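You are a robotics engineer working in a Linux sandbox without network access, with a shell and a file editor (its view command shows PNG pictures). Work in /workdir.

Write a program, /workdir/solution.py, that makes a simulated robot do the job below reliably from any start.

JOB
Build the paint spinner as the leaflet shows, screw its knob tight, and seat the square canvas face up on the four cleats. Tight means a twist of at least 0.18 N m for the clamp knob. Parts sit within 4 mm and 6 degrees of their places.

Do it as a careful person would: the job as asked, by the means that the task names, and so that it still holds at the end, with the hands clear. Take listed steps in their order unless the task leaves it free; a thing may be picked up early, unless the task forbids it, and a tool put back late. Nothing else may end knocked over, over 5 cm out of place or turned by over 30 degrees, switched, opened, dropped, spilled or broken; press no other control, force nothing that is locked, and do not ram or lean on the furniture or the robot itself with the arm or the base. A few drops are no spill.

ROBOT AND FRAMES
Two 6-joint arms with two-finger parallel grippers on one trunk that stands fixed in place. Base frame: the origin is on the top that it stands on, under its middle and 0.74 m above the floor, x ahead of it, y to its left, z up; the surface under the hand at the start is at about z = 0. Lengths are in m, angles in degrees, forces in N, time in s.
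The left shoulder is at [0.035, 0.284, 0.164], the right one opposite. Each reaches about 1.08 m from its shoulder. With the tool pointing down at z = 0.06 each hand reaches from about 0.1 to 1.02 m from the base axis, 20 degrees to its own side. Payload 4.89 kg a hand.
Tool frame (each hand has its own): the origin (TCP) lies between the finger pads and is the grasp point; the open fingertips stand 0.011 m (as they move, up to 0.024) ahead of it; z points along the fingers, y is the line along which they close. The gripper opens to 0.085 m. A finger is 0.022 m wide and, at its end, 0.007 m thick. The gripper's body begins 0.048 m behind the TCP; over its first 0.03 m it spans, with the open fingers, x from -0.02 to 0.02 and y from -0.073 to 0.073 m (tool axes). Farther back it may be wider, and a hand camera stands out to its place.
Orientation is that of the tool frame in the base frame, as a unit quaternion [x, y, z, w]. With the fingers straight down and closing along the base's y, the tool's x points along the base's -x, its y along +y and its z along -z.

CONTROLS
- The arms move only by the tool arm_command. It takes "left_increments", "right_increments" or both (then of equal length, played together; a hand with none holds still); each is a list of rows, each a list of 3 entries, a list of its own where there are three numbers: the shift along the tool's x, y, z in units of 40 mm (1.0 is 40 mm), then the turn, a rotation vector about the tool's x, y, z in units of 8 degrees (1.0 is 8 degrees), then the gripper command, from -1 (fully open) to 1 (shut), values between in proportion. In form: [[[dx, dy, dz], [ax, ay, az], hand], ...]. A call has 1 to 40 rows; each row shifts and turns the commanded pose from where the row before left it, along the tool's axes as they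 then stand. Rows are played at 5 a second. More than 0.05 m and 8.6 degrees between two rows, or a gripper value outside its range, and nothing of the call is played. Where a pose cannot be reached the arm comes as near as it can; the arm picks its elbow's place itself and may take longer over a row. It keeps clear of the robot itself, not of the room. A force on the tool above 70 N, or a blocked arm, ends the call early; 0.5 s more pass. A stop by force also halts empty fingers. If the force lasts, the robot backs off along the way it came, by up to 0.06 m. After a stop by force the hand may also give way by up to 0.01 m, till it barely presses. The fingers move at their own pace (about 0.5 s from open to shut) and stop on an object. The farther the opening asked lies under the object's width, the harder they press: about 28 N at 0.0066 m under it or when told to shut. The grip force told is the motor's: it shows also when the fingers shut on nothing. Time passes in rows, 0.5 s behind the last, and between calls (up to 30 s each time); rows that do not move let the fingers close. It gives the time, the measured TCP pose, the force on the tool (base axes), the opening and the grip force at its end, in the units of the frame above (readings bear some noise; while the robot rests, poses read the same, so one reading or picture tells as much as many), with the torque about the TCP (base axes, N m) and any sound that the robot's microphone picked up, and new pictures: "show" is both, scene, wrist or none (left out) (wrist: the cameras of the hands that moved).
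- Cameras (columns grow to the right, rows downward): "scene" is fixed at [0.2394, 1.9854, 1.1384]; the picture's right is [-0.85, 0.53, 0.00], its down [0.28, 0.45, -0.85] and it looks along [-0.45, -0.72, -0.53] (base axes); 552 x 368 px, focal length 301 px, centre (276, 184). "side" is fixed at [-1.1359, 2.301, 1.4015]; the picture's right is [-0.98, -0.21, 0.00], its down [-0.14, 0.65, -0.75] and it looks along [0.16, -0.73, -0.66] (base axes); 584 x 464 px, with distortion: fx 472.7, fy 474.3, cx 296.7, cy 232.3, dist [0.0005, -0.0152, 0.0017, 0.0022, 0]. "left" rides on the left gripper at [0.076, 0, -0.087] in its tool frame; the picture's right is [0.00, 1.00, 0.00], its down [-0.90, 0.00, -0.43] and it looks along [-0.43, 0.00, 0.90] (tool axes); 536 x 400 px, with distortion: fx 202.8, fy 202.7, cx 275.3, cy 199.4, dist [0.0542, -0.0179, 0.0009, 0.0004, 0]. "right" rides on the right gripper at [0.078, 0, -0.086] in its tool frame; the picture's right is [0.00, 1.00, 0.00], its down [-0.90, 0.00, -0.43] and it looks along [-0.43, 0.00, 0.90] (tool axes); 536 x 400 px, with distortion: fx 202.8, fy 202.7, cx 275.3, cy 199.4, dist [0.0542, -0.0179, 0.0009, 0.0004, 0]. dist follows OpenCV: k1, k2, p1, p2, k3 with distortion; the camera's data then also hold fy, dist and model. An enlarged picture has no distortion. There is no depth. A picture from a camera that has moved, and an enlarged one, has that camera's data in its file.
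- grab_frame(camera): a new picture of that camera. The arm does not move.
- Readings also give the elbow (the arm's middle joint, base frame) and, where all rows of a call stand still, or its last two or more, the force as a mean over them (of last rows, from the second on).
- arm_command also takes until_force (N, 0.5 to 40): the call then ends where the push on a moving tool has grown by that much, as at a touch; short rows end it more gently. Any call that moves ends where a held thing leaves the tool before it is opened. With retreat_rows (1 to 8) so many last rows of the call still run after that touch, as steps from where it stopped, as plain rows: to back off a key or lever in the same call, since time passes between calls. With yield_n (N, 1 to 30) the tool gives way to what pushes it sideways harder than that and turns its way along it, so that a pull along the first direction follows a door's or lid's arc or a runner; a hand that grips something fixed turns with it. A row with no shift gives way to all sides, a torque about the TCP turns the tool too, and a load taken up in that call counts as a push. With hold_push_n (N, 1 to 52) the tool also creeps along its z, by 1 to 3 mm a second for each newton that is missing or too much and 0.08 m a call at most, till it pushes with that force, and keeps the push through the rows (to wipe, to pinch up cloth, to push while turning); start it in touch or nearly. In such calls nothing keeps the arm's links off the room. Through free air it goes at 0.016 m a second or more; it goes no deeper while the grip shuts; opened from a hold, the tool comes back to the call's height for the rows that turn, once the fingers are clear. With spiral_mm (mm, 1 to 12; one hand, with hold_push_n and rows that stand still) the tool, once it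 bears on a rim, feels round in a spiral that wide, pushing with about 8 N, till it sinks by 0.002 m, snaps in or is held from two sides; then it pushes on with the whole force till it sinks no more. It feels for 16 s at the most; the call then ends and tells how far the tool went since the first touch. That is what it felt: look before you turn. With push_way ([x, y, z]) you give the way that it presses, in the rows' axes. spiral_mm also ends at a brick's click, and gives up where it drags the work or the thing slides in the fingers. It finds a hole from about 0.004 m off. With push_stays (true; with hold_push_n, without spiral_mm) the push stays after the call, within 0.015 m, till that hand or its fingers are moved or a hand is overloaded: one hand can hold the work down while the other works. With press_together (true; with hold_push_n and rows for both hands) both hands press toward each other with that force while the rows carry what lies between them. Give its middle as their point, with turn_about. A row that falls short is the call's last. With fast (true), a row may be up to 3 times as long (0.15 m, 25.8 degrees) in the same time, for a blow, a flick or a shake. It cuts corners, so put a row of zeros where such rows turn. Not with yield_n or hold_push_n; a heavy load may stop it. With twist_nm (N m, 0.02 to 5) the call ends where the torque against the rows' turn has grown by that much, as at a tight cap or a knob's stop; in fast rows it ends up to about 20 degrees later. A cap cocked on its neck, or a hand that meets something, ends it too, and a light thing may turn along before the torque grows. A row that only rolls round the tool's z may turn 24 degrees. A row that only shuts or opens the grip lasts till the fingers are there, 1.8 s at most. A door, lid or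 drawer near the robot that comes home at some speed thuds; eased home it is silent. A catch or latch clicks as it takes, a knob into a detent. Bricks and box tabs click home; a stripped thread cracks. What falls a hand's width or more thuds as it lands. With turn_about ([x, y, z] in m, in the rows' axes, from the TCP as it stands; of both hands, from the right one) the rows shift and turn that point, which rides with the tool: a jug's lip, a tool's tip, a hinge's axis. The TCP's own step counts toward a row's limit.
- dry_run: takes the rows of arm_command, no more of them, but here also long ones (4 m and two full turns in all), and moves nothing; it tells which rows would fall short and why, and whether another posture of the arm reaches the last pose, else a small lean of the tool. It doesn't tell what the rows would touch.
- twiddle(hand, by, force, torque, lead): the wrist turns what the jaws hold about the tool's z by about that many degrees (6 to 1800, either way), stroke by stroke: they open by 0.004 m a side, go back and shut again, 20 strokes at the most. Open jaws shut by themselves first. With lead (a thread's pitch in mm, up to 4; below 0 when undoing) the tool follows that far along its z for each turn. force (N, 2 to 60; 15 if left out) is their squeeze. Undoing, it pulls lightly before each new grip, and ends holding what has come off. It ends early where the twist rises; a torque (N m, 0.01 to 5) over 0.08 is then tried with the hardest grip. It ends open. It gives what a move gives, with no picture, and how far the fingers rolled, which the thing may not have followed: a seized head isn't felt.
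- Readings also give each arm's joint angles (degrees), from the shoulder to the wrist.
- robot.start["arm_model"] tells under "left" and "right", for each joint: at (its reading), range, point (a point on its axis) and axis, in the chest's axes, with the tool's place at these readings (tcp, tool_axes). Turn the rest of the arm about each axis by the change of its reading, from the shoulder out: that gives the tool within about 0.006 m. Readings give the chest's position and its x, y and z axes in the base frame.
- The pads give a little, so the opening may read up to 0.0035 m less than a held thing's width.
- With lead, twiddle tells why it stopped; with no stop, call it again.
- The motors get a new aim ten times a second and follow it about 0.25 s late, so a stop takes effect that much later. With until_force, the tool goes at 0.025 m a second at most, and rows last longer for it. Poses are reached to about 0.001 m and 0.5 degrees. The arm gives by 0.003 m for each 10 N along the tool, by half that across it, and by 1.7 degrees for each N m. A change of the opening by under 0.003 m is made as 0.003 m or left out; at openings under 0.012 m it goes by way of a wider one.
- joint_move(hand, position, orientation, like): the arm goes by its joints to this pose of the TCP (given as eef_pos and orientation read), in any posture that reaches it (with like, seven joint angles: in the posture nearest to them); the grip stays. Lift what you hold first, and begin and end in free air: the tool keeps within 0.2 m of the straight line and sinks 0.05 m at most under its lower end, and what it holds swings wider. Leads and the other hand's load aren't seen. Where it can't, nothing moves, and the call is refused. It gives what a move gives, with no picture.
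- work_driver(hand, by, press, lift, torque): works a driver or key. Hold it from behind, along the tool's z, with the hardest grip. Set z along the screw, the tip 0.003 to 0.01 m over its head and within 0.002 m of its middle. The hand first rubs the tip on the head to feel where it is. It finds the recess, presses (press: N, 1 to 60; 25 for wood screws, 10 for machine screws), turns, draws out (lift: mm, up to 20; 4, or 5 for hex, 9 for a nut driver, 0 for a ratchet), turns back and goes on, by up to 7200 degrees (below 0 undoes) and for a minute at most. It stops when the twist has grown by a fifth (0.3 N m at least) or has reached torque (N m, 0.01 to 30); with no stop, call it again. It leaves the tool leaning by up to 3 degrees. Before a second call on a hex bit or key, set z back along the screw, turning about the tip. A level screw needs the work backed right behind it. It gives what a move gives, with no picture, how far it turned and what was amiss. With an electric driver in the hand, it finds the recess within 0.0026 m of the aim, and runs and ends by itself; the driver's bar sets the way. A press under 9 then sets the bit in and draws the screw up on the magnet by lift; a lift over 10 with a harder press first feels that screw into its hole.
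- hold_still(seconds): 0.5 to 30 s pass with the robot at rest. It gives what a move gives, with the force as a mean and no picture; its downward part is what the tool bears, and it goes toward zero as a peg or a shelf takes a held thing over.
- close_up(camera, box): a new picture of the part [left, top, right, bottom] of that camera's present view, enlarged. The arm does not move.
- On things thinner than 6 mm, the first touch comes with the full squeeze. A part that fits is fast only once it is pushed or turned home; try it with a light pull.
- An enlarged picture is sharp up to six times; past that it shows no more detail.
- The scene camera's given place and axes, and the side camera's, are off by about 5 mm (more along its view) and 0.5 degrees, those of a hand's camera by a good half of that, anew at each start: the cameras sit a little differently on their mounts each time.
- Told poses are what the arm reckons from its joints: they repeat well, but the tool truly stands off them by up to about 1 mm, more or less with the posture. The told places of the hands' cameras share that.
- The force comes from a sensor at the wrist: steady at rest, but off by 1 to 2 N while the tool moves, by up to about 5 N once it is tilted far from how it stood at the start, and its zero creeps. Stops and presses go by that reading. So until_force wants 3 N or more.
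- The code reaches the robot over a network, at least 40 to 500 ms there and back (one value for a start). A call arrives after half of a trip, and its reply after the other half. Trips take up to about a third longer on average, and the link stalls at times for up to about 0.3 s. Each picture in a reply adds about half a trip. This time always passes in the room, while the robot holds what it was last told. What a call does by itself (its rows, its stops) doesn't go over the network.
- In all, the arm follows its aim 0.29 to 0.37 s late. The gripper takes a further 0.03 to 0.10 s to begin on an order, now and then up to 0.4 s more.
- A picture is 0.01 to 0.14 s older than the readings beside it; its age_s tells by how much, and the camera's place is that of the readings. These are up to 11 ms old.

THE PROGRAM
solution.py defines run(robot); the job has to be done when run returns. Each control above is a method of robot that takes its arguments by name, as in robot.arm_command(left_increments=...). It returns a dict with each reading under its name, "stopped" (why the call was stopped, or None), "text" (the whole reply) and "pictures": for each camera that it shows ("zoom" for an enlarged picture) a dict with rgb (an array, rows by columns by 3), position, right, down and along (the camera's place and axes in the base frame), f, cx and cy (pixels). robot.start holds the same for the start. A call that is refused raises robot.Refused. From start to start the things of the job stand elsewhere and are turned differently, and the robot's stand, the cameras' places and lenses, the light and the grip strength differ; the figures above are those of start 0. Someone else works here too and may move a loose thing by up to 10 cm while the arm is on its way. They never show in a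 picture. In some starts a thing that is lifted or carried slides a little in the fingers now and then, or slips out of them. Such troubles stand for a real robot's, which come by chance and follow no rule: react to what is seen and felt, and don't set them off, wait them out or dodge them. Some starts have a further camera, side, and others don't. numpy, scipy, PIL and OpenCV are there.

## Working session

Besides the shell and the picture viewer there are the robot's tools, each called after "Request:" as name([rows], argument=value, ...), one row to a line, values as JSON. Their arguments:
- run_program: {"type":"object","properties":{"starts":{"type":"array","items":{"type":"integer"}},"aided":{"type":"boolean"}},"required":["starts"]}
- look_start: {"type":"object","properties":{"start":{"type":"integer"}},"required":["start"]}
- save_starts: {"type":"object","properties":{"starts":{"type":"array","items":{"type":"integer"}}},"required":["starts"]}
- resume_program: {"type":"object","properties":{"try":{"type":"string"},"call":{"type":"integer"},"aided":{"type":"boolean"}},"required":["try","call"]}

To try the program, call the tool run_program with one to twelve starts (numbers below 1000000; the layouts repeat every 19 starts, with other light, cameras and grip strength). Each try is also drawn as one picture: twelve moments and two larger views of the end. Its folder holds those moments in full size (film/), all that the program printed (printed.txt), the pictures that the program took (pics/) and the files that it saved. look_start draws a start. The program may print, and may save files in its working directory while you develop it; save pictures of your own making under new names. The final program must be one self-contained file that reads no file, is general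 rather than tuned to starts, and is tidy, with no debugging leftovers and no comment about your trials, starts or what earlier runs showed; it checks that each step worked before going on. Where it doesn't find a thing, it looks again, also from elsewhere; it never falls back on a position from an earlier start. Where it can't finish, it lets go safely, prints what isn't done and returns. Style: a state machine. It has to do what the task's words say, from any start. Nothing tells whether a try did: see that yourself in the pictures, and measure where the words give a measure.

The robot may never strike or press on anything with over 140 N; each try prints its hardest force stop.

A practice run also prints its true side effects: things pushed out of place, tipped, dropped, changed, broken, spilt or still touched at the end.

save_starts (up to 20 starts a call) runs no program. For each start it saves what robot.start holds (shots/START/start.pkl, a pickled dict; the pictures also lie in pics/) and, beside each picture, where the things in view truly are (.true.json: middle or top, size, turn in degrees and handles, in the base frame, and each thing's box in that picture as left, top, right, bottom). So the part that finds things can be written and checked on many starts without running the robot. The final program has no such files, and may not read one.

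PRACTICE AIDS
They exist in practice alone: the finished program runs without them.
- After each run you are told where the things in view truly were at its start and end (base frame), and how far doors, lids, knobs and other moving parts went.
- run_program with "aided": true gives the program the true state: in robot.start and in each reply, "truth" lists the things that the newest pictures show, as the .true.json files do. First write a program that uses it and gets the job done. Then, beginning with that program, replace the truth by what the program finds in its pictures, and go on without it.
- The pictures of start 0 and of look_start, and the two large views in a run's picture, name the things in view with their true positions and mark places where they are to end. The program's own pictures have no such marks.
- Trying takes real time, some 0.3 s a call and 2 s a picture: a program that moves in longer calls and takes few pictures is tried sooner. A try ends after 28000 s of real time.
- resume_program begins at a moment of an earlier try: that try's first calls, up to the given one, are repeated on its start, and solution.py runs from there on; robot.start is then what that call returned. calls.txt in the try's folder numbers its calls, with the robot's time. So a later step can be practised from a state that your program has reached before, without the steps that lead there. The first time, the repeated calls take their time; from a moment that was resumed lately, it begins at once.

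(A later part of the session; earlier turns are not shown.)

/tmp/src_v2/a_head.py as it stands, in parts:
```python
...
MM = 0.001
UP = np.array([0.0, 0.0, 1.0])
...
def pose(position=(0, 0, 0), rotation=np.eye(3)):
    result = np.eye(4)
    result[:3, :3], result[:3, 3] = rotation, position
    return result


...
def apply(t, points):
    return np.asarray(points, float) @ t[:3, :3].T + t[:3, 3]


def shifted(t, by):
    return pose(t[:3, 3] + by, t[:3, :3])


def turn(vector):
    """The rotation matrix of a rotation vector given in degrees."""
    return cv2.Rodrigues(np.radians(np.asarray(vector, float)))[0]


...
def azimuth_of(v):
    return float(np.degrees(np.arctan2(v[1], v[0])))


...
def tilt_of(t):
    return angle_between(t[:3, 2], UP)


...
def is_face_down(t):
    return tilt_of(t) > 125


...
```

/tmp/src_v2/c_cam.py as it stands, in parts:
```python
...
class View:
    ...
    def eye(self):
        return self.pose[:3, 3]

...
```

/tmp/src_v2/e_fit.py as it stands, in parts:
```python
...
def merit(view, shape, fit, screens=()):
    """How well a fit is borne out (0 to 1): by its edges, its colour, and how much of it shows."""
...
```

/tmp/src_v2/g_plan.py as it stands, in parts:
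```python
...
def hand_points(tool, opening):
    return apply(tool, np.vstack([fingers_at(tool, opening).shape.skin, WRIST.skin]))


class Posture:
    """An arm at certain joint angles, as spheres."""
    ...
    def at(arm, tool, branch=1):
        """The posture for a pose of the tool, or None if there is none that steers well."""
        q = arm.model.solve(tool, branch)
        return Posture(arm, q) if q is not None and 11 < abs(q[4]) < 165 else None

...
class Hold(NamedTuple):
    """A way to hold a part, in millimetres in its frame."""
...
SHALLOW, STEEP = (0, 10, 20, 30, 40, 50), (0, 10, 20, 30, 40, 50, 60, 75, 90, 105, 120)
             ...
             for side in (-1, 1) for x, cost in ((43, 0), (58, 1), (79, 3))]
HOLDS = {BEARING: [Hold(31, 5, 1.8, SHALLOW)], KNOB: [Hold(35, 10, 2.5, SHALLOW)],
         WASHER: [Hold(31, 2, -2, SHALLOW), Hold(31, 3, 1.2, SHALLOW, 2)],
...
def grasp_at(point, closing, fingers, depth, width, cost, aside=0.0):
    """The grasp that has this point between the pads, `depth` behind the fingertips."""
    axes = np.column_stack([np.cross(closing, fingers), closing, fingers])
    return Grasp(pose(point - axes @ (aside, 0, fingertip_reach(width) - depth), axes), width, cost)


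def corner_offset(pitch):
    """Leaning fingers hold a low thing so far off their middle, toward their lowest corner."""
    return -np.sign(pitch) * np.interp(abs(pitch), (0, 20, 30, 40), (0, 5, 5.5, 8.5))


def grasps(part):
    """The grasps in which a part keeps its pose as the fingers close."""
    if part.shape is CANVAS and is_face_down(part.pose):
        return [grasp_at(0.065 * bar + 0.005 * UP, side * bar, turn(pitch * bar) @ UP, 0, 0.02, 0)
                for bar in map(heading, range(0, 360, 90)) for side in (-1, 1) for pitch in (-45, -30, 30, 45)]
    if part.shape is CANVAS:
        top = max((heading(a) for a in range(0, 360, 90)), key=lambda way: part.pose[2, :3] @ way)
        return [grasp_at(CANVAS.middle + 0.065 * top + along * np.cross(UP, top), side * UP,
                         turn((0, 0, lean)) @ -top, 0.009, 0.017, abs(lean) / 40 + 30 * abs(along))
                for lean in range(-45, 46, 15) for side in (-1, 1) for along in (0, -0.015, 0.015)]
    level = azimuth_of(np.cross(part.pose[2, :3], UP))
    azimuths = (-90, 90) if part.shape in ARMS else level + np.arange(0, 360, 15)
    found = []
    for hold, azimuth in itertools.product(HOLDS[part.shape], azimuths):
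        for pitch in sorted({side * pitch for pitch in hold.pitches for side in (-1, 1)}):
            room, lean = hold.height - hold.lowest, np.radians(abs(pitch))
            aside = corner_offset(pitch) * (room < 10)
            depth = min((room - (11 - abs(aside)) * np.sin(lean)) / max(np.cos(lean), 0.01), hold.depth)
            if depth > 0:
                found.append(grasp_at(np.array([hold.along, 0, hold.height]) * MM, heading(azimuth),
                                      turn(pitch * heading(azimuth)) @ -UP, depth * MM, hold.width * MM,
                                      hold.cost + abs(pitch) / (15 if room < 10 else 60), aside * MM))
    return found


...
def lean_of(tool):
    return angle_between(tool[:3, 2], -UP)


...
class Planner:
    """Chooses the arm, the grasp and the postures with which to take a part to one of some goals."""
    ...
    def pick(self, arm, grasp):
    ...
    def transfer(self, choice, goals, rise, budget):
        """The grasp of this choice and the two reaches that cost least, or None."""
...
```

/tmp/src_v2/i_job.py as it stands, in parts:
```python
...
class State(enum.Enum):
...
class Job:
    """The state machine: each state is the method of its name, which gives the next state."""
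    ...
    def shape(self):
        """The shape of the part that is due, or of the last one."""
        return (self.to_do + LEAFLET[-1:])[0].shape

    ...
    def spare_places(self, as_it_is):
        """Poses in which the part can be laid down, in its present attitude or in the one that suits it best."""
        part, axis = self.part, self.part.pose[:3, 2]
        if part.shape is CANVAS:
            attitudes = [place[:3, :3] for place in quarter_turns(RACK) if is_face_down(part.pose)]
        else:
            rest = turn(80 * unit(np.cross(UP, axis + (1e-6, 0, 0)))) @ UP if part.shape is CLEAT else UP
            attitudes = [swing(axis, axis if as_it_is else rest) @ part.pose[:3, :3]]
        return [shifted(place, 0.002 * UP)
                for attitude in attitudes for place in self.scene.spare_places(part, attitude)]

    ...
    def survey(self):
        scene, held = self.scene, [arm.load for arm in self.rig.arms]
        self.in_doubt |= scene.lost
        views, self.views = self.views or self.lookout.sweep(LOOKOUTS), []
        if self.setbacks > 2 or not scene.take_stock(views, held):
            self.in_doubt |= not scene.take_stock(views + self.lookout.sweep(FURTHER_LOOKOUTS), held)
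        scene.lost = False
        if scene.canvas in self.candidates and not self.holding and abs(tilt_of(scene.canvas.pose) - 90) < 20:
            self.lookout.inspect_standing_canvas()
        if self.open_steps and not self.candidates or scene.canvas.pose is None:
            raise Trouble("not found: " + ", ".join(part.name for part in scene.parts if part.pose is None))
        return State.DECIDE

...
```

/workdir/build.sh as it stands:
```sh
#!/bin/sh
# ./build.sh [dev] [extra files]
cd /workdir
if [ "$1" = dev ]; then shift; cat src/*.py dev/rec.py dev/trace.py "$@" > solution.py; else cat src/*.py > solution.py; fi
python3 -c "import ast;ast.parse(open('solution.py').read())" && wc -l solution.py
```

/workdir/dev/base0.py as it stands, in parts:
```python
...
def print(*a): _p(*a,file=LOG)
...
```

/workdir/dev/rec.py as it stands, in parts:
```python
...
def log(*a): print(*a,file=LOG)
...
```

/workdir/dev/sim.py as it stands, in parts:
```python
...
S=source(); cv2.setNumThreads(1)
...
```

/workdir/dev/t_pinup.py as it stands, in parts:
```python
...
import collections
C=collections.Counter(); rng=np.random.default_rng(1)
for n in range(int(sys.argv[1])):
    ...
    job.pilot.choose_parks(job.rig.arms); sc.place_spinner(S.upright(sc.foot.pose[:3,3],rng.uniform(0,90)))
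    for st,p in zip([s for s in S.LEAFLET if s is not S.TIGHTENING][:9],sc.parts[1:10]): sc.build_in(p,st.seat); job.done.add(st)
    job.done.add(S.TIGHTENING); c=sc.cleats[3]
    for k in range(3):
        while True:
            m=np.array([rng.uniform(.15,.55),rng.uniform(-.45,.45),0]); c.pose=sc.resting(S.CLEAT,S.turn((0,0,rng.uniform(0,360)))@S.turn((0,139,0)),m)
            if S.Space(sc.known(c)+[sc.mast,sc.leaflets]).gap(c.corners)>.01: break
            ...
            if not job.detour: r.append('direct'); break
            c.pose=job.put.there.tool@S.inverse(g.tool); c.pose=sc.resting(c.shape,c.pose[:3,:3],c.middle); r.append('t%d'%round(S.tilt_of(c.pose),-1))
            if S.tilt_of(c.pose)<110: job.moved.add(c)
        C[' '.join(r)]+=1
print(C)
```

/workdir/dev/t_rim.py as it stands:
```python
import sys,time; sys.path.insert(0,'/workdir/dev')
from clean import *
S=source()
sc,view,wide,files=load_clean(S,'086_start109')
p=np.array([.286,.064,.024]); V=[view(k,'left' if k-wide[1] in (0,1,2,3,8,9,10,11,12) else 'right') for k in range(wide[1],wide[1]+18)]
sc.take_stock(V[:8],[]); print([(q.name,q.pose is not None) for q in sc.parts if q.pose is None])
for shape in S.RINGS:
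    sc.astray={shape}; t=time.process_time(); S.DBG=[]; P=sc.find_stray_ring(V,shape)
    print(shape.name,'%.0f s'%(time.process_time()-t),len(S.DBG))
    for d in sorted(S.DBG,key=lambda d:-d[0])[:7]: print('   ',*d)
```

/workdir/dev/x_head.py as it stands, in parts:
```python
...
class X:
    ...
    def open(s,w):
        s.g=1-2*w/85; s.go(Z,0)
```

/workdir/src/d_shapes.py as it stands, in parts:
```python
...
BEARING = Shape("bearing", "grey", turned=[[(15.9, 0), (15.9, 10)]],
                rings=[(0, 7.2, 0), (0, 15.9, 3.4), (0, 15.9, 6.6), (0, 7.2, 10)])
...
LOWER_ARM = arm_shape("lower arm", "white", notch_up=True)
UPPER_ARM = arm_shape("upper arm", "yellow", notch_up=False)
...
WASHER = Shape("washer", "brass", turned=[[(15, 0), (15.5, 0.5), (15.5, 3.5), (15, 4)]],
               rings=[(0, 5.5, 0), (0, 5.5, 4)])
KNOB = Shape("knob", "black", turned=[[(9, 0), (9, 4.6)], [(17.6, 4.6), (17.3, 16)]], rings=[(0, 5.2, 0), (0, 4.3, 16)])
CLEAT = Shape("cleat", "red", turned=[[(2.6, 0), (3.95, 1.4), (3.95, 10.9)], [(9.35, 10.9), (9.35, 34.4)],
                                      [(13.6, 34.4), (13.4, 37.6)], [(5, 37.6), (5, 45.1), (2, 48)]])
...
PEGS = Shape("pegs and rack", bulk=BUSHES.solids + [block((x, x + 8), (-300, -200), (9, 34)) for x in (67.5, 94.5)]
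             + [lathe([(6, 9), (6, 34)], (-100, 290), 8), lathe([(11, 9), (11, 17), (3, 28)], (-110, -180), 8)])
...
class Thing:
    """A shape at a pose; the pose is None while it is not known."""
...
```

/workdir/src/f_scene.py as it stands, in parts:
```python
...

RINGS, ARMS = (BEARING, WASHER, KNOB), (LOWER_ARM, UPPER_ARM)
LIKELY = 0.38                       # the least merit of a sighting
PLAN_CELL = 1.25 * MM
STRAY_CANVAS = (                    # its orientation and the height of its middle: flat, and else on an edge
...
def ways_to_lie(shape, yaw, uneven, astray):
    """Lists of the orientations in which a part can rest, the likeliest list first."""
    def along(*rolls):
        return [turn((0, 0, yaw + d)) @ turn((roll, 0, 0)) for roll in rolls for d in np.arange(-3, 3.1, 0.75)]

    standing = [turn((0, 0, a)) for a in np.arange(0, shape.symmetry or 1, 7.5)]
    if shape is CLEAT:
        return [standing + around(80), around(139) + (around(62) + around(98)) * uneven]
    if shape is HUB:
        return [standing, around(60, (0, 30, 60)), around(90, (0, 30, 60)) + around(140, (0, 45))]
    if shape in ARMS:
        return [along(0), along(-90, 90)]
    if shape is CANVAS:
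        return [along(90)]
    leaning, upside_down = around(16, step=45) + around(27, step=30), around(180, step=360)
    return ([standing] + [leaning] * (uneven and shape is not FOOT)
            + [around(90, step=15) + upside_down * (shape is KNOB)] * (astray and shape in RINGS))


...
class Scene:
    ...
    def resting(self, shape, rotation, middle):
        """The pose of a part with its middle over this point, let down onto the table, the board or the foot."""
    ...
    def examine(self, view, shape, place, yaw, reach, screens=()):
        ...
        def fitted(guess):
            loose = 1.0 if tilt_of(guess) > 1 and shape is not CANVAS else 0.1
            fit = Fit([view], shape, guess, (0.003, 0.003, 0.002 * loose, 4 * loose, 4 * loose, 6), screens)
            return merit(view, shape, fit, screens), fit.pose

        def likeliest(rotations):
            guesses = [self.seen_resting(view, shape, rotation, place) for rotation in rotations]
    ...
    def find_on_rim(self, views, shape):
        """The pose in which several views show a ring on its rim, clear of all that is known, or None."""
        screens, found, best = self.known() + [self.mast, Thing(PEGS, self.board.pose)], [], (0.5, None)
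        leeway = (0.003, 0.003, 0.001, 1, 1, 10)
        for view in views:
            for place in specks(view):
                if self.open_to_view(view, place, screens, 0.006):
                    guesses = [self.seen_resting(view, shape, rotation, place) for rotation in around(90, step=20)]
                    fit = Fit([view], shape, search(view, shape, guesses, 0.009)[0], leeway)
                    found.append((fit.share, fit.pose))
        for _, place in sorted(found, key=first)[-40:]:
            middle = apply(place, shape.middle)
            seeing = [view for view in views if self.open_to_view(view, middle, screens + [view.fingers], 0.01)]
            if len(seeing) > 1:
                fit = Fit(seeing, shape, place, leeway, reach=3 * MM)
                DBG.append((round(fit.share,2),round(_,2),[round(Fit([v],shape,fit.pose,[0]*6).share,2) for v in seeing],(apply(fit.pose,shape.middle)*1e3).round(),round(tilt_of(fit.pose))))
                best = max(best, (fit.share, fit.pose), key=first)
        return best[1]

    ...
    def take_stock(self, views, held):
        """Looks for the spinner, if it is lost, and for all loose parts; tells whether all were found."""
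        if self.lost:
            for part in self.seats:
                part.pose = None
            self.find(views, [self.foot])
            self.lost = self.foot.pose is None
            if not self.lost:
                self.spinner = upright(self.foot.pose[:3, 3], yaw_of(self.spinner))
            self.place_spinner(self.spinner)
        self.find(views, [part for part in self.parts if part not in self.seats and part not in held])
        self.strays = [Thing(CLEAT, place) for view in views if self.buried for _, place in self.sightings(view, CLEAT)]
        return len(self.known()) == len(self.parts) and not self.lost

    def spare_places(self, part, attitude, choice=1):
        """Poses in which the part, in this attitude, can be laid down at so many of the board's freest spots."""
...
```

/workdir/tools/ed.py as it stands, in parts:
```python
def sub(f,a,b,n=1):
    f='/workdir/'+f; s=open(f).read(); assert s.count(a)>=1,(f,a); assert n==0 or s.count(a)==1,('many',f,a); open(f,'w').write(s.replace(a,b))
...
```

```bash
cd /workdir; export OMP_NUM_THREADS=1 OPENBLAS_NUM_THREADS=1; sed -i 's/find_stray_ring/find_on_rim/' dev/t_rim.py; python3 dev/t_rim.py
```

```text
[('bearing', False)]
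bearing 13 s 40
    0.59 0.53 [0.76, 0.59, 0.55, 0.54, 0.57, 0.61] [286.  64.  24.] 91
    0.58 0.53 [0.78, 0.61, 0.46, 0.51, 0.56, 0.6] [286.  65.  24.] 90
    0.58 0.58 [0.78, 0.6, 0.46, 0.52, 0.56, 0.6] [286.  65.  24.] 90
    0.58 0.66 [0.77, 0.6, 0.46, 0.52, 0.57, 0.6] [286.  64.  24.] 90
    0.58 0.78 [0.77, 0.6, 0.46, 0.51, 0.56, 0.6] [286.  65.  24.] 90
    0.53 0.64 [0.75, 0.62, 0.51, 0.41, 0.47, 0.56] [287.  65.  24.] 90
    0.36 0.48 [0.5, 0.08, 0.4, 0.08, 0.62, 0.65] [186.  -2.  25.] 91
washer 13 s 39
    0.58 0.62 [0.61, 0.5, 0.59, 0.53, 0.67, 0.65] [286.  61.  24.] 90
    0.58 0.65 [0.62, 0.5, 0.59, 0.53, 0.67, 0.65] [286.  61.  24.] 90
    0.51 0.66 [0.66, 0.55, 0.47, 0.51, 0.51, 0.42] [286.  67.  24.] 90
    0.51 0.73 [0.16, 0.75, 0.67] [ 397. -449.   15.] 88
    0.5 0.78 [0.78, 0.36, 0.41] [107. 478.  16.] 91
    0.49 0.66 [0.16, 0.71, 0.65] [ 399. -449.   15.] 89
    0.43 0.69 [0.18, 0.69] [ 472. -449.   15.] 88
knob 12 s 35
    0.4 0.47 [0.46, 0.36, 0.41, 0.43] [111. 374.  17.] 89
    0.39 0.46 [0.6, 0.49, 0.34, 0.29, 0.37, 0.34] [289.  66.  27.] 89
    0.39 0.53 [0.48, 0.49, 0.49, 0.46, 0.3, 0.27] [288.  69.  26.] 90
    0.39 0.58 [0.58, 0.48, 0.39, 0.31, 0.39, 0.34] [288.  66.  27.] 90
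    0.38 0.6 [0.47, 0.38, 0.3, 0.32, 0.37, 0.53] [287.  63.  26.] 91
    0.36 0.48 [0.39, 0.28, 0.41, 0.35, 0.38, 0.42] [288.  61.  27.] 90
    0.36 0.52 [0.43, 0.32, 0.32, 0.31, 0.43, 0.46] [288.  66.  27.] 90
```

```bash
cd /workdir; export OMP_NUM_THREADS=1 OPENBLAS_NUM_THREADS=1; sed -i '/DBG.append/d' src/f_scene.py; cat > /tmp/e.py <<'EOF'
from ed import sub
sub('src/f_scene.py', '''Thing(PEGS, self.board.pose)], [], (0.5, None)''', '''Thing(PEGS, self.board.pose)], [], (0.47, None)''')
sub('src/f_scene.py', '''RINGS, ARMS = (BEARING, WASHER, KNOB), (LOWER_ARM, UPPER_ARM)
''', '''RINGS, ARMS = (BEARING, WASHER, KNOB), (LOWER_ARM, UPPER_ARM)
WHEELS = (BEARING, KNOB)            # thick enough to come to rest on their rims
''')
sub('src/f_scene.py', '''(astray and shape in RINGS))''', '''(astray and shape in WHEELS))''')
sub('src/f_scene.py', '''            return merit(view, shape, fit, screens), fit.pose

        def likeliest''', '''            mirrors_the_ground = shape is BEARING and tilt_of(guess) > 45
            return fit.share if mirrors_the_ground else merit(view, shape, fit, screens), fit.pose

        def likeliest''')
sub('src/f_scene.py', '''        self.strays = [Thing(CLEAT, place)''', '''        for part in self.parts:
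            if part.pose is None and part.shape in self.astray.intersection(WHEELS):
                part.pose = self.find_on_rim(views, part.shape)
        self.strays = [Thing(CLEAT, place)''')
sub('src/i_job.py', '''        self.in_doubt |= scene.lost
        views,''', '''        self.in_doubt |= scene.lost
        scene.astray |= {part.shape for part in scene.parts if part.pose is None and self.troubles}
        views,''')
sub('src/g_plan.py', '''HOLDS = {BEARING: [Hold(31, 5, 1.8, SHALLOW)], KNOB: [Hold(35, 10, 2.5, SHALLOW)],''', '''HOLDS = {BEARING: [Hold(31, 5, 1.8, SHALLOW)], KNOB: [Hold(35, 10, 2.5, SHALLOW), Hold(35, 10, 6.5, SHALLOW[-2:], 2)],''')
sub('src/g_plan.py', '''    level = azimuth_of(np.cross(part.pose[2, :3], UP))
''', '''    if part.shape is KNOB and is_face_down(part.pose):
        return [grasp_at(0.011 * UP, across, turn(pitch * across) @ UP, 0.002, 0.035, 0, corner_offset(pitch) * MM)
                for across in map(heading, range(0, 360, 15)) for pitch in (-45, 45)]
    level = azimuth_of(np.cross(part.pose[2, :3], UP))
''')
sub('src/i_job.py', '''        else:
            rest = turn(80''', '''        elif part.shape is KNOB and is_face_down(part.pose) and not as_it_is:     # it is righted by way of its rim
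            attitudes = [turn((0, 90, 0)) @ turn((0, 0, spin)) for spin in range(0, 360, 15)]
        else:
            rest = turn(80''')
EOF
PYTHONPATH=tools python3 /tmp/e.py; ./build.sh; awk 'length>120' src/*.py
python3 - <<'EOF'
s=open('dev/t_pinup.py').read()
s=s.replace("C=collections.Counter();","K,TILT={'cleat':(10,139),'knob':(6,180),'knobrim':(6,90),'bearing':(1,90)}[sys.argv[2]]; T0=time.time(); C=collections.Counter();")
s=s.replace("[:9],sc.parts[1:10])","[:K-1],sc.parts[1:K])").replace("job.done.add(S.TIGHTENING); c=sc.cleats[3]","K>6 and job.done.add(S.TIGHTENING); c=sc.parts[K]").replace("sc.resting(S.CLEAT,","sc.resting(c.shape,").replace("(0,139,0)","(0,TILT,0)").replace("print(C)","print(C,time.time()-T0)")
open('dev/t_pinup.py','w').write(s)
EOF
(python3 dev/t_pinup.py 10 knob; python3 dev/t_pinup.py 10 knobrim) & python3 dev/t_pinup.py 10 bearing; wait
```

```text
2660 solution.py
Counter({'t90 direct': 14, 'direct': 11, 't90 t90 t90 t90 direct': 3, 't90 t90 direct': 1, 't90 t90 t90 direct': 1}) 20.735036849975586
Counter({'t90 direct': 19, 't90 t90 t90 t90 t90': 7, 't90 t90 direct': 2, 't180 t90 direct': 1, 't90 t90 t90 direct': 1}) 46.10719323158264
Counter({'t90 direct': 10, 't90 t90 t90 t90 direct': 5, 'direct': 5, 't0 direct': 3, 't90 t90 t90 t90 t90': 3, 't90 t90 t90 direct': 2, 't90 t90 direct': 2}) 37.74994373321533
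```

```bash
cd /workdir; export OMP_NUM_THREADS=1 OPENBLAS_NUM_THREADS=1; python3 - <<'EOF'
s=open('dev/t_pinup.py').read()
s=s[:s.index('    for k in range(3):')]+'''    job.part=c; spot=S.apply(sc.spare_places(c,np.eye(3))[0],c.shape.middle); row=''
    for yaw in range(0,360,20):
        c.pose=sc.resting(c.shape,S.turn((0,0,yaw))@S.turn((0,TILT,0)),spot); pl=S.Planner(sc,c); st=0
        for g in S.grasps(c):
            t=c.pose@g.tool
            if S.lean_of(t)<62:
                gap=pl.fixed.gap(S.hand_points(t,g.width))
                if gap>.0003:
                    st=max(st,1)
                    for a in job.rig.arms:
                        if S.Posture.at(a,t): st=max(st,2)
                        if pl.pick(a,g): st=3
        row+=str(st)
    print(n,(spot*1e3).round(),row)
'''
open('/tmp/t2.py','w').write(s)
EOF
python3 /tmp/t2.py 8 bearing > /tmp/a.txt & python3 /tmp/t2.py 8 knobrim > /tmp/b.txt; wait; paste /tmp/a.txt /tmp/b.txt
```

```text
0 [265.  84.  14.] 333333333233333333	0 [405. 144.  17.] 333333333332022022
1 [245. 125.  14.] 333332332322333333	1 [245. 105.  17.] 233332332323320220
2 [246. -14.  14.] 333333332223333332	2 [406. 286.  17.] 333333322232023333
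3 [195. -24.  14.] 333333222222333333	3 [195. -24.  17.] 222022222222333332
4 [245. 226.  14.] 333322223323333333	4 [365. 266.  17.] 333333222220032223
5 [195. 115.  14.] 333322332322233333	5 [295. 155.  17.] 333332233220020023
6 [235.  26.  14.] 333333332222333333	6 [255. 206.  17.] 333332223333332023
7 [356. -86.  14.] 333333333333222222	7 [316. 214.  17.] 333333222322220033
```

```bash
cd /workdir; export OMP_NUM_THREADS=1 OPENBLAS_NUM_THREADS=1; cat > /tmp/e.py <<'EOF'
from ed import sub
sub('src/g_plan.py', '''HOLDS = {BEARING: [Hold(31, 5, 1.8, SHALLOW)], KNOB: [Hold(35, 10, 2.5, SHALLOW), Hold(35, 10, 6.5, SHALLOW[-2:], 2)],''',
'''HOLDS = {BEARING: [Hold(31, 5, 1.8, SHALLOW + (60,))],
         KNOB: [Hold(35, 10, 2.5, SHALLOW), Hold(35, 10, -6, (40, 50, 60, 75), 2, depth=5)],''')
EOF
PYTHONPATH=tools python3 /tmp/e.py; ./build.sh; (python3 dev/t_pinup.py 10 knob; python3 dev/t_pinup.py 10 knobrim) & python3 dev/t_pinup.py 10 bearing; wait
```

```text
2661 solution.py
Counter({'direct': 14, 't90 direct': 11, 't0 direct': 2, 't90 t90 t90 t90 direct': 1, 't90 t90 direct': 1, 't90 t90 t90 direct': 1}) 19.354730367660522
Counter({'t90 direct': 29, 't180 t90 direct': 1}) 31.96367383003235
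Counter({'direct': 25, 't90 direct': 5}) 13.69588851928711
```

```bash
cd /workdir; cat > dev/x_odd.py <<'EOF'
ODD={BEARING:[90],KNOB:[90,180],CLEAT:[80,139]}
_sp=Job.spare_places; _plan=Job.plan; _sa=Job.set_aside; _dec=Job.decide
def odd_places(self,as_it_is=False):
    if not getattr(self,'odd',0): return _sp(self,as_it_is)
    return [shifted(p,0.002*UP) for b in range(0,360,15) for p in self.scene.spare_places(self.part,turn((0,self.odd,0))@turn((0,0,b+azimuth_of(np.cross(self.part.pose[2,:3],UP))*-1)),2)[::2]]
def odd_plan(self):
    self.odd=0
    if ODD.get(self.shape):
        self.odd=ODD[self.shape][0]; self.part=max(self.candidates,key=lambda p:tilt_of(p.pose)); G=grasps(self.part)
        if self.odd==180:
            lv=azimuth_of(np.cross(self.part.pose[2,:3],UP))
            G=[grasp_at(0.011*UP,a,turn(p*a)@UP,0.002,0.035,0,corner_offset(p)*MM) for a in map(heading,(lv,lv+180)) for p in(-45,45,-55,55)]
        plan=Planner(self.scene,self.part,self.shunned).transfer(G,odd_places(self),self.rise,40)
        log('ODD',self.part.name,self.odd,bool(plan))
        if plan:
            self.detour=True; self.grasp_plan,self.pick,self.put=plan; self.arm=self.pick.there.arm; self.shunned.append((self.arm,self.pick.there.tool)); return State.APPROACH
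        ODD[self.shape].pop(0); self.odd=0
    return _plan(self)
def odd_aside(self):
    r=_sa(self)
    if self.odd:
        ODD[self.part.shape].pop(0); self.moved.discard(self.part); self.shunned=[]; self.troubles[len(self.done)]=0
        if self.odd!=80: self.part.pose=None
        self.odd=0
    return r
def odd_decide(self): return State.END if len(self.done)>7 else _dec(self)
Job.spare_places,Job.plan,Job.set_aside,Job.decide=odd_places,odd_plan,odd_aside,odd_decide
EOF
./build.sh dev dev/x_odd.py
```

```text
2778 solution.py
```

Request:
run_program(starts=[1,2,6,12], aided=true)

```text
start 1: the program ran to its end; ended at 523 s after 210 calls; force stops 0; side effects: none; picture: runs/090_start1/film.png
truly, at the start (base frame, m): spinner foot middle [0.379, -0.049, 0.037], turned 92.0 degrees; thrust bearing middle [0.308, -0.15, 0.014], turned 74.0 degrees; spinner hub middle [0.207, -0.002, 0.039], turned -85.0 degrees; lower arm middle [0.344, 0.205, 0.015], turned 91.0 degrees; upper arm middle [0.429, 0.235, 0.015], turned -105.0 degrees; brass washer middle [0.245, -0.215, 0.019], turned -90.0 degrees; canvas cleat middle [0.401, -0.191, 0.033], turned 167.0 degrees; canvas cleat middle [0.318, -0.419, 0.033], turned -146.0 degrees; canvas cleat middle [0.457, -0.387, 0.033], turned 89.0 degrees; canvas cleat middle [0.403, -0.261, 0.033], turned 82.0 degrees; square canvas middle [0.44, -0.285, 0.085], turned -90.0 degrees; clamp knob middle [0.098, -0.03, 0.008], turned -107.0 degrees; spinner leaflet middle [0.633, -0.065, 0.133], turned -90.0 degrees; spinner board middle [0.355, -0.035, 0.017], turned -90.0 degrees
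truly, at the end (base frame, m): spinner foot middle [0.379, -0.049, 0.037], turned 92.0 degrees; thrust bearing middle [0.379, -0.049, 0.038], turned -52.0 degrees; spinner hub middle [0.379, -0.049, 0.073], turned -36.0 degrees; lower arm middle [0.38, -0.049, 0.081], turned 144.0 degrees; upper arm middle [0.379, -0.048, 0.081], turned -126.0 degrees; brass washer middle [0.38, -0.048, 0.089], turned -49.0 degrees; canvas cleat middle [0.401, -0.191, 0.033], turned 167.0 degrees; canvas cleat middle [0.318, -0.419, 0.033], turned -146.0 degrees; canvas cleat middle [0.457, -0.387, 0.033], turned 89.0 degrees; canvas cleat middle [0.403, -0.261, 0.033], turned 82.0 degrees; square canvas middle [0.44, -0.285, 0.085], turned -90.0 degrees; clamp knob middle [0.098, -0.031, 0.008], turned -110.0 degrees
SET_ASIDE: there is no place to lay the knob down
SET_ASIDE: there is no place to lay the knob down
SET_ASIDE: there is no place to lay the knob down
SET_ASIDE: there is no place to lay the knob down
SET_ASIDE: there is no place to lay the knob down
SET_ASIDE: there is no place to lay the knob down
SET_ASIDE: there is no place to lay the knob down
SET_ASIDE: there is no place to lay the knob down
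SET_ASIDE: there is no place to lay the knob down
SET_ASIDE: there is no place to lay the knob down
SET_ASIDE: there is no place to lay the knob down
SET_ASIDE: there is no place to lay the knob down
SET_ASIDE: there is no place to lay the knob down
Not done: start the knob on the stud; screw the knob tight; put in a cleat; put in a cleat; put in a cleat; put in a cleat; seat the canvas

start 2: the program ran to its end; ended at 1070 s after 412 calls; force stops 0; side effects: none; picture: runs/090_start2/film.png
truly, at the start (base frame, m): spinner foot middle [0.37, 0.057, 0.037], turned 77.0 degrees; thrust bearing middle [0.301, 0.206, 0.014], turned -159.0 degrees; spinner hub middle [0.2, 0.135, 0.039], turned -60.0 degrees; lower arm middle [0.321, 0.392, 0.015], turned -89.0 degrees; upper arm middle [0.417, 0.415, 0.015], turned -72.0 degrees; canvas cleat middle [0.325, -0.105, 0.034], turned -90.0 degrees; canvas cleat middle [0.5, -0.167, 0.033], turned 87.0 degrees; canvas cleat middle [0.424, -0.307, 0.033], turned -85.0 degrees; canvas cleat middle [0.399, -0.229, 0.033], turned 13.0 degrees; square canvas middle [0.44, -0.185, 0.085], turned -90.0 degrees; clamp knob middle [0.178, -0.237, 0.01], turned 49.0 degrees; spinner leaflet middle [0.63, 0.065, 0.133], turned -90.0 degrees; spinner board middle [0.355, 0.065, 0.017], turned -90.0 degrees; mailer leaflet middle [0.624, 0.585, 0.133], turned -90.0 degrees
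truly, at the end (base frame, m): spinner foot middle [0.37, 0.057, 0.037], turned 77.0 degrees; thrust bearing middle [0.37, 0.057, 0.038], turned 143.0 degrees; spinner hub middle [0.37, 0.057, 0.073], turned -53.0 degrees; lower arm middle [0.37, 0.056, 0.081], turned -53.0 degrees; upper arm middle [0.37, 0.056, 0.081], turned -142.0 degrees; brass washer middle [0.37, 0.057, 0.089], turned -124.0 degrees; canvas cleat middle [0.315, 0.013, 0.1], turned -83.0 degrees; canvas cleat middle [0.5, -0.167, 0.033], turned 87.0 degrees; canvas cleat middle [0.424, -0.307, 0.033], turned -85.0 degrees; canvas cleat middle [0.399, -0.229, 0.033], turned 13.0 degrees; square canvas middle [0.44, -0.185, 0.085], turned -90.0 degrees; clamp knob middle [0.37, 0.057, 0.099], turned -98.0 degrees; spinner board middle [0.355, 0.065, 0.017], turned -90.0 degrees; spinner leaflet middle [0.63, 0.065, 0.133], turned -90.0 degrees
CARRY: the lower arm slipped out of the fingers
CARRY: the upper arm slipped out of the fingers

start 6: the program ran to its end; ended at 1043 s after 442 calls; force stops 0; side effects: none; picture: runs/090_start6/film.png
truly, at the start (base frame, m): spinner foot middle [0.425, 0.055, 0.037], turned -18.0 degrees; thrust bearing middle [0.253, 0.179, 0.014], turned -2.0 degrees; spinner hub middle [0.194, 0.356, 0.039], turned -55.0 degrees; lower arm middle [0.335, 0.329, 0.015], turned -90.0 degrees; upper arm middle [0.41, 0.39, 0.015], turned -89.0 degrees; canvas cleat middle [0.384, -0.148, 0.033], turned 106.0 degrees; canvas cleat middle [0.388, -0.195, 0.033], turned 80.0 degrees; canvas cleat middle [0.408, -0.318, 0.033], turned 14.0 degrees; canvas cleat middle [0.336, -0.238, 0.033], turned -156.0 degrees; square canvas middle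 [0.43, -0.186, 0.085], turned -90.0 degrees; clamp knob middle [0.269, -0.332, 0.017], turned -99.0 degrees; spinner leaflet middle [0.635, 0.043, 0.133], turned -89.0 degrees; mailer leaflet middle [0.624, 0.585, 0.133], turned -90.0 degrees; spinner board middle [0.345, 0.064, 0.017], turned -90.0 degrees
truly, at the end (base frame, m): spinner foot middle [0.425, 0.055, 0.037], turned -18.0 degrees; thrust bearing middle [0.425, 0.056, 0.038], turned -8.0 degrees; spinner hub middle [0.425, 0.055, 0.073], turned -46.0 degrees; lower arm middle [0.425, 0.055, 0.081], turned -135.0 degrees; upper arm middle [0.425, 0.056, 0.081], turned -45.0 degrees; brass washer middle [0.424, 0.056, 0.089], turned -148.0 degrees; canvas cleat middle [0.384, -0.148, 0.033], turned 106.0 degrees; canvas cleat middle [0.408, -0.318, 0.033], turned 14.0 degrees; canvas cleat middle [0.376, 0.105, 0.1], turned -69.0 degrees; square canvas middle [0.43, -0.186, 0.085], turned -90.0 degrees; clamp knob middle [0.425, 0.055, 0.099], turned 61.0 degrees; spinner board middle [0.345, 0.064, 0.017], turned -90.0 degrees; spinner leaflet middle [0.635, 0.043, 0.133], turned -89.0 degrees
CARRY: the upper arm slipped out of the fingers
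CARRY: the washer slipped out of the fingers
APPROACH: the knob lies otherwise than it seemed to

start 12: the program ran to its end; ended at 854 s after 326 calls; force stops 0; side effects: none; picture: runs/090_start12/film.png
truly, at the start (base frame, m): spinner foot middle [0.382, 0.072, 0.037], turned -180.0 degrees; spinner hub middle [0.244, 0.365, 0.039], turned -49.0 degrees; lower arm middle [0.332, 0.303, 0.015], turned -95.0 degrees; upper arm middle [0.436, 0.329, 0.015], turned -92.0 degrees; canvas cleat middle [0.35, -0.12, 0.033], turned -122.0 degrees; canvas cleat middle [0.388, -0.266, 0.033], turned 158.0 degrees; canvas cleat middle [0.321, -0.374, 0.033], turned -148.0 degrees; canvas cleat middle [0.374, -0.322, 0.033], turned -172.0 degrees; square canvas middle [0.431, -0.263, 0.085], turned -89.0 degrees; mailer leaflet middle [0.624, 0.485, 0.133], turned -90.0 degrees; spinner leaflet middle [0.629, -0.037, 0.133], turned -89.0 degrees; spinner board middle [0.344, -0.014, 0.017], turned -89.0 degrees
truly, at the end (base frame, m): spinner foot middle [0.382, 0.072, 0.037], turned -180.0 degrees; spinner hub middle [0.382, 0.072, 0.073], turned 42.0 degrees; lower arm middle [0.382, 0.072, 0.081], turned -47.0 degrees; upper arm middle [0.382, 0.071, 0.081], turned 44.0 degrees; brass washer middle [0.381, 0.072, 0.089], turned -76.0 degrees; canvas cleat middle [0.429, 0.021, 0.1], turned -93.0 degrees; canvas cleat middle [0.368, 0.266, 0.021], turned -87.0 degrees; square canvas middle [0.431, -0.263, 0.085], turned -89.0 degrees; clamp knob middle [0.382, 0.072, 0.099], turned -92.0 degrees; spinner board middle [0.344, -0.014, 0.017], turned -89.0 degrees; spinner leaflet middle [0.629, -0.037, 0.133], turned -89.0 degrees
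```

```bash
cd /workdir; for s in 2 6 12; do echo == $s; grep -E "^ODD|TROUBLE|inspect v.*(bearing|knob|cleat)|^INSERT (bearing|knob|cleat)|is_seated.*knob" runs/090_start$s/log.txt | sed 's/  */ /g; s/ y[-0-9.]*//g; s/ cpu.*//' | cut -c1-110; done; echo == 1; grep -A14 "^ODD knob" runs/090_start1/log.txt | cut -c1-150 | head -12
```

```text
== 2
ODD bearing 90 True
 inspect v20 sh 0.85 True bearing [301.3 207.2 14. ] t0 | err [0.3 1.2 0. ] t0 
 inspect v29 sh 0.79 True bearing [247.4 -11.6 24.2] t91 | err [0.4 0.4 0.2] t90 
INSERT bearing #91 t246
TROUBLE carry the lower arm slipped out of the fingers
TROUBLE carry the upper arm slipped out of the fingers
ODD knob 90 True
 inspect v83 sh 0.81 True knob [ 178.9 -236.4 11.2] t17 | err [0.9 0.6 1.2] t15 
ODD knob 180 True
 inspect v92 sh 0.70 True knob [385.5 241.8 25. ] t90 | err [ 0.5 0.8 -0. ] t90 
 inspect v101 sh 0.80 True knob [404.8 267. 17.9] t180 | err [-0.2 1. 0.9] t180 
 inspect v102 sh 0.85 True knob [383.6 247.3 26.6] t91 | err [-0.4 0.3 1.6] t90 
INSERT knob #341 t772
 is_seated v107 sh 0.85 True knob [369.8 58.3 106.5] t1 | err [-0.2 1.3 0.5] t0 
 is_seated v110 sh 0.77 True knob [369.9 57.1 100. ] t1 | err [-0.1 0.1 1. ] t0 
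ODD cleat 80 True
 inspect v111 sh 0.79 True cleat [ 399.1 -228.3 33. ] t0 | err [ 0.1 0.7 -0. ] t0 
ODD cleat 139 False
 inspect v112 sh 0.83 True cleat [ 325.2 -105.2 33. ] t0 | err [ 0.2 -0.2 -1. ] t0 
INSERT cleat #391 t1037
== 6
ODD bearing 90 True
 inspect v20 sh 0.85 True bearing [253. 180. 14.] t0 | err [-0. 1. 0.] t0 
 inspect v29 sh 0.86 True bearing [253.8 182.4 14. ] t0 | err [-0.2 0.4 0. ] t0 
INSERT bearing #89 t200
TROUBLE carry the upper arm slipped out of the fingers
TROUBLE carry the washer slipped out of the fingers
ODD knob 90 True
 inspect v83 sh 0.84 True knob [ 267.9 -331.2 17.1] t0 | err [-1.1 0.8 0.1] t0 
ODD knob 180 True
 inspect v92 sh 0.65 True knob [235.6 66.8 26. ] t90 | err [0.6 0.8 1. ] t90 
 inspect v101 sh 0.85 True knob [234.4 67.4 17.5] t178 | err [-0.6 0.4 0.5] t180 
TROUBLE approach the knob lies otherwise than it seemed to
 inspect v102 sh 0.88 True knob [234.2 68. 16.3] t177 | err [-0.8 1. -0.7] t180 
 inspect v103 sh 0.75 True knob [237.5 66. 28.1] t87 | err [0.5 1. 3.1] t90 
INSERT knob #346 t709
 is_seated v108 sh 0.87 True knob [424.5 55.8 106.7] t0 | err [-0.5 0.8 0.7] t0 
 is_seated v111 sh 0.78 True knob [424.2 55.9 99.6] t1 | err [-0.8 0.9 0.6] t0 
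ODD cleat 80 True
 inspect v112 sh 0.83 True cleat [ 387.8 -193.3 33. ] t0 | err [-0.2 1.7 0. ] t0 
ODD cleat 139 False
 inspect v113 sh 0.88 True cleat [ 336.3 -236.9 33. ] t0 | err [0.3 1.1 0. ] t0 
INSERT cleat #420 t1013
== 12
ODD bearing 90 True
 inspect v20 sh 0.89 True bearing [225.7 -29. 14. ] t0 | err [-0.3 1. 0. ] t0 
 inspect v29 sh 0.78 True bearing [232.3 -53.4 23.7] t90 | err [ 0.3 0.6 -0.3] t90 
 inspect v30 sh 0.79 True bearing [233.1 -53.3 24.5] t91 | err [0.1 0.7 0.5] t90 
INSERT bearing #102 t249
ODD knob 90 True
 inspect v60 sh 0.88 True knob [ 263.2 -371.5 17.1] t0 | err [-0.8 -0.5 0.1] t0 
ODD knob 180 False
 inspect v69 sh 0.76 True knob [364.9 267.4 27.4] t90 | err [-0.1 -0.6 2.4] t90 
INSERT knob #240 t524
 is_seated v74 sh 0.85 True knob [381.5 70.8 106.5] t1 | err [-0.5 -1.2 0.5] t0 
 is_seated v77 sh 0.78 True knob [381.2 72. 99.8] t1 | err [-0.8 0. 0.8] t0 
ODD cleat 80 True
 inspect v78 sh 0.75 True cleat [ 321.2 -374.4 33. ] t0 | err [ 0.2 -0.4 0. ] t0 
ODD cleat 139 True
 inspect v79 sh 0.85 True cleat [388. 269.2 20. ] t81 | err [-0. 0.2 -1. ] t80 
 inspect v80 sh 0.86 True cleat [ 349.4 -119.7 33. ] t0 | err [-0.6 0.3 -0. ] t0 
INSERT cleat #304 t824
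== 1
ODD knob 90 True
APPROACH knob #185 t427 cpu65
    inspect v59 sh 0.88 True knob [ 96.9 -30.6   8. ] t0 y0 | err [-1.1 -0.6 -0. ] t0 y-107.0 
GRASP knob #189 t446 cpu65
  #191 arm_com right {'until_force': 5} [0.1021, -0.0312, 0.0258] F [4.2, 3.5, -2.0] w 0.0535  
  #193 arm_com right {'until_force': 12} [0.1019, -0.0315, 0.0601] F [3.7, 3.6, -3.0] w 0.0333  
SET_ASIDE knob #193 t456 cpu65
TROUBLE set_aside there is no place to lay the knob down
RECOVER knob #193 t456 cpu67
  #194 hold_st right {'seconds': 1.0} [0.1018, -0.0316, 0.06] F [3.7, 3.4, -2.8] w 0.0333  
SET_ASIDE knob #194 t460 cpu67
TROUBLE set_aside there is no place to lay the knob down
```

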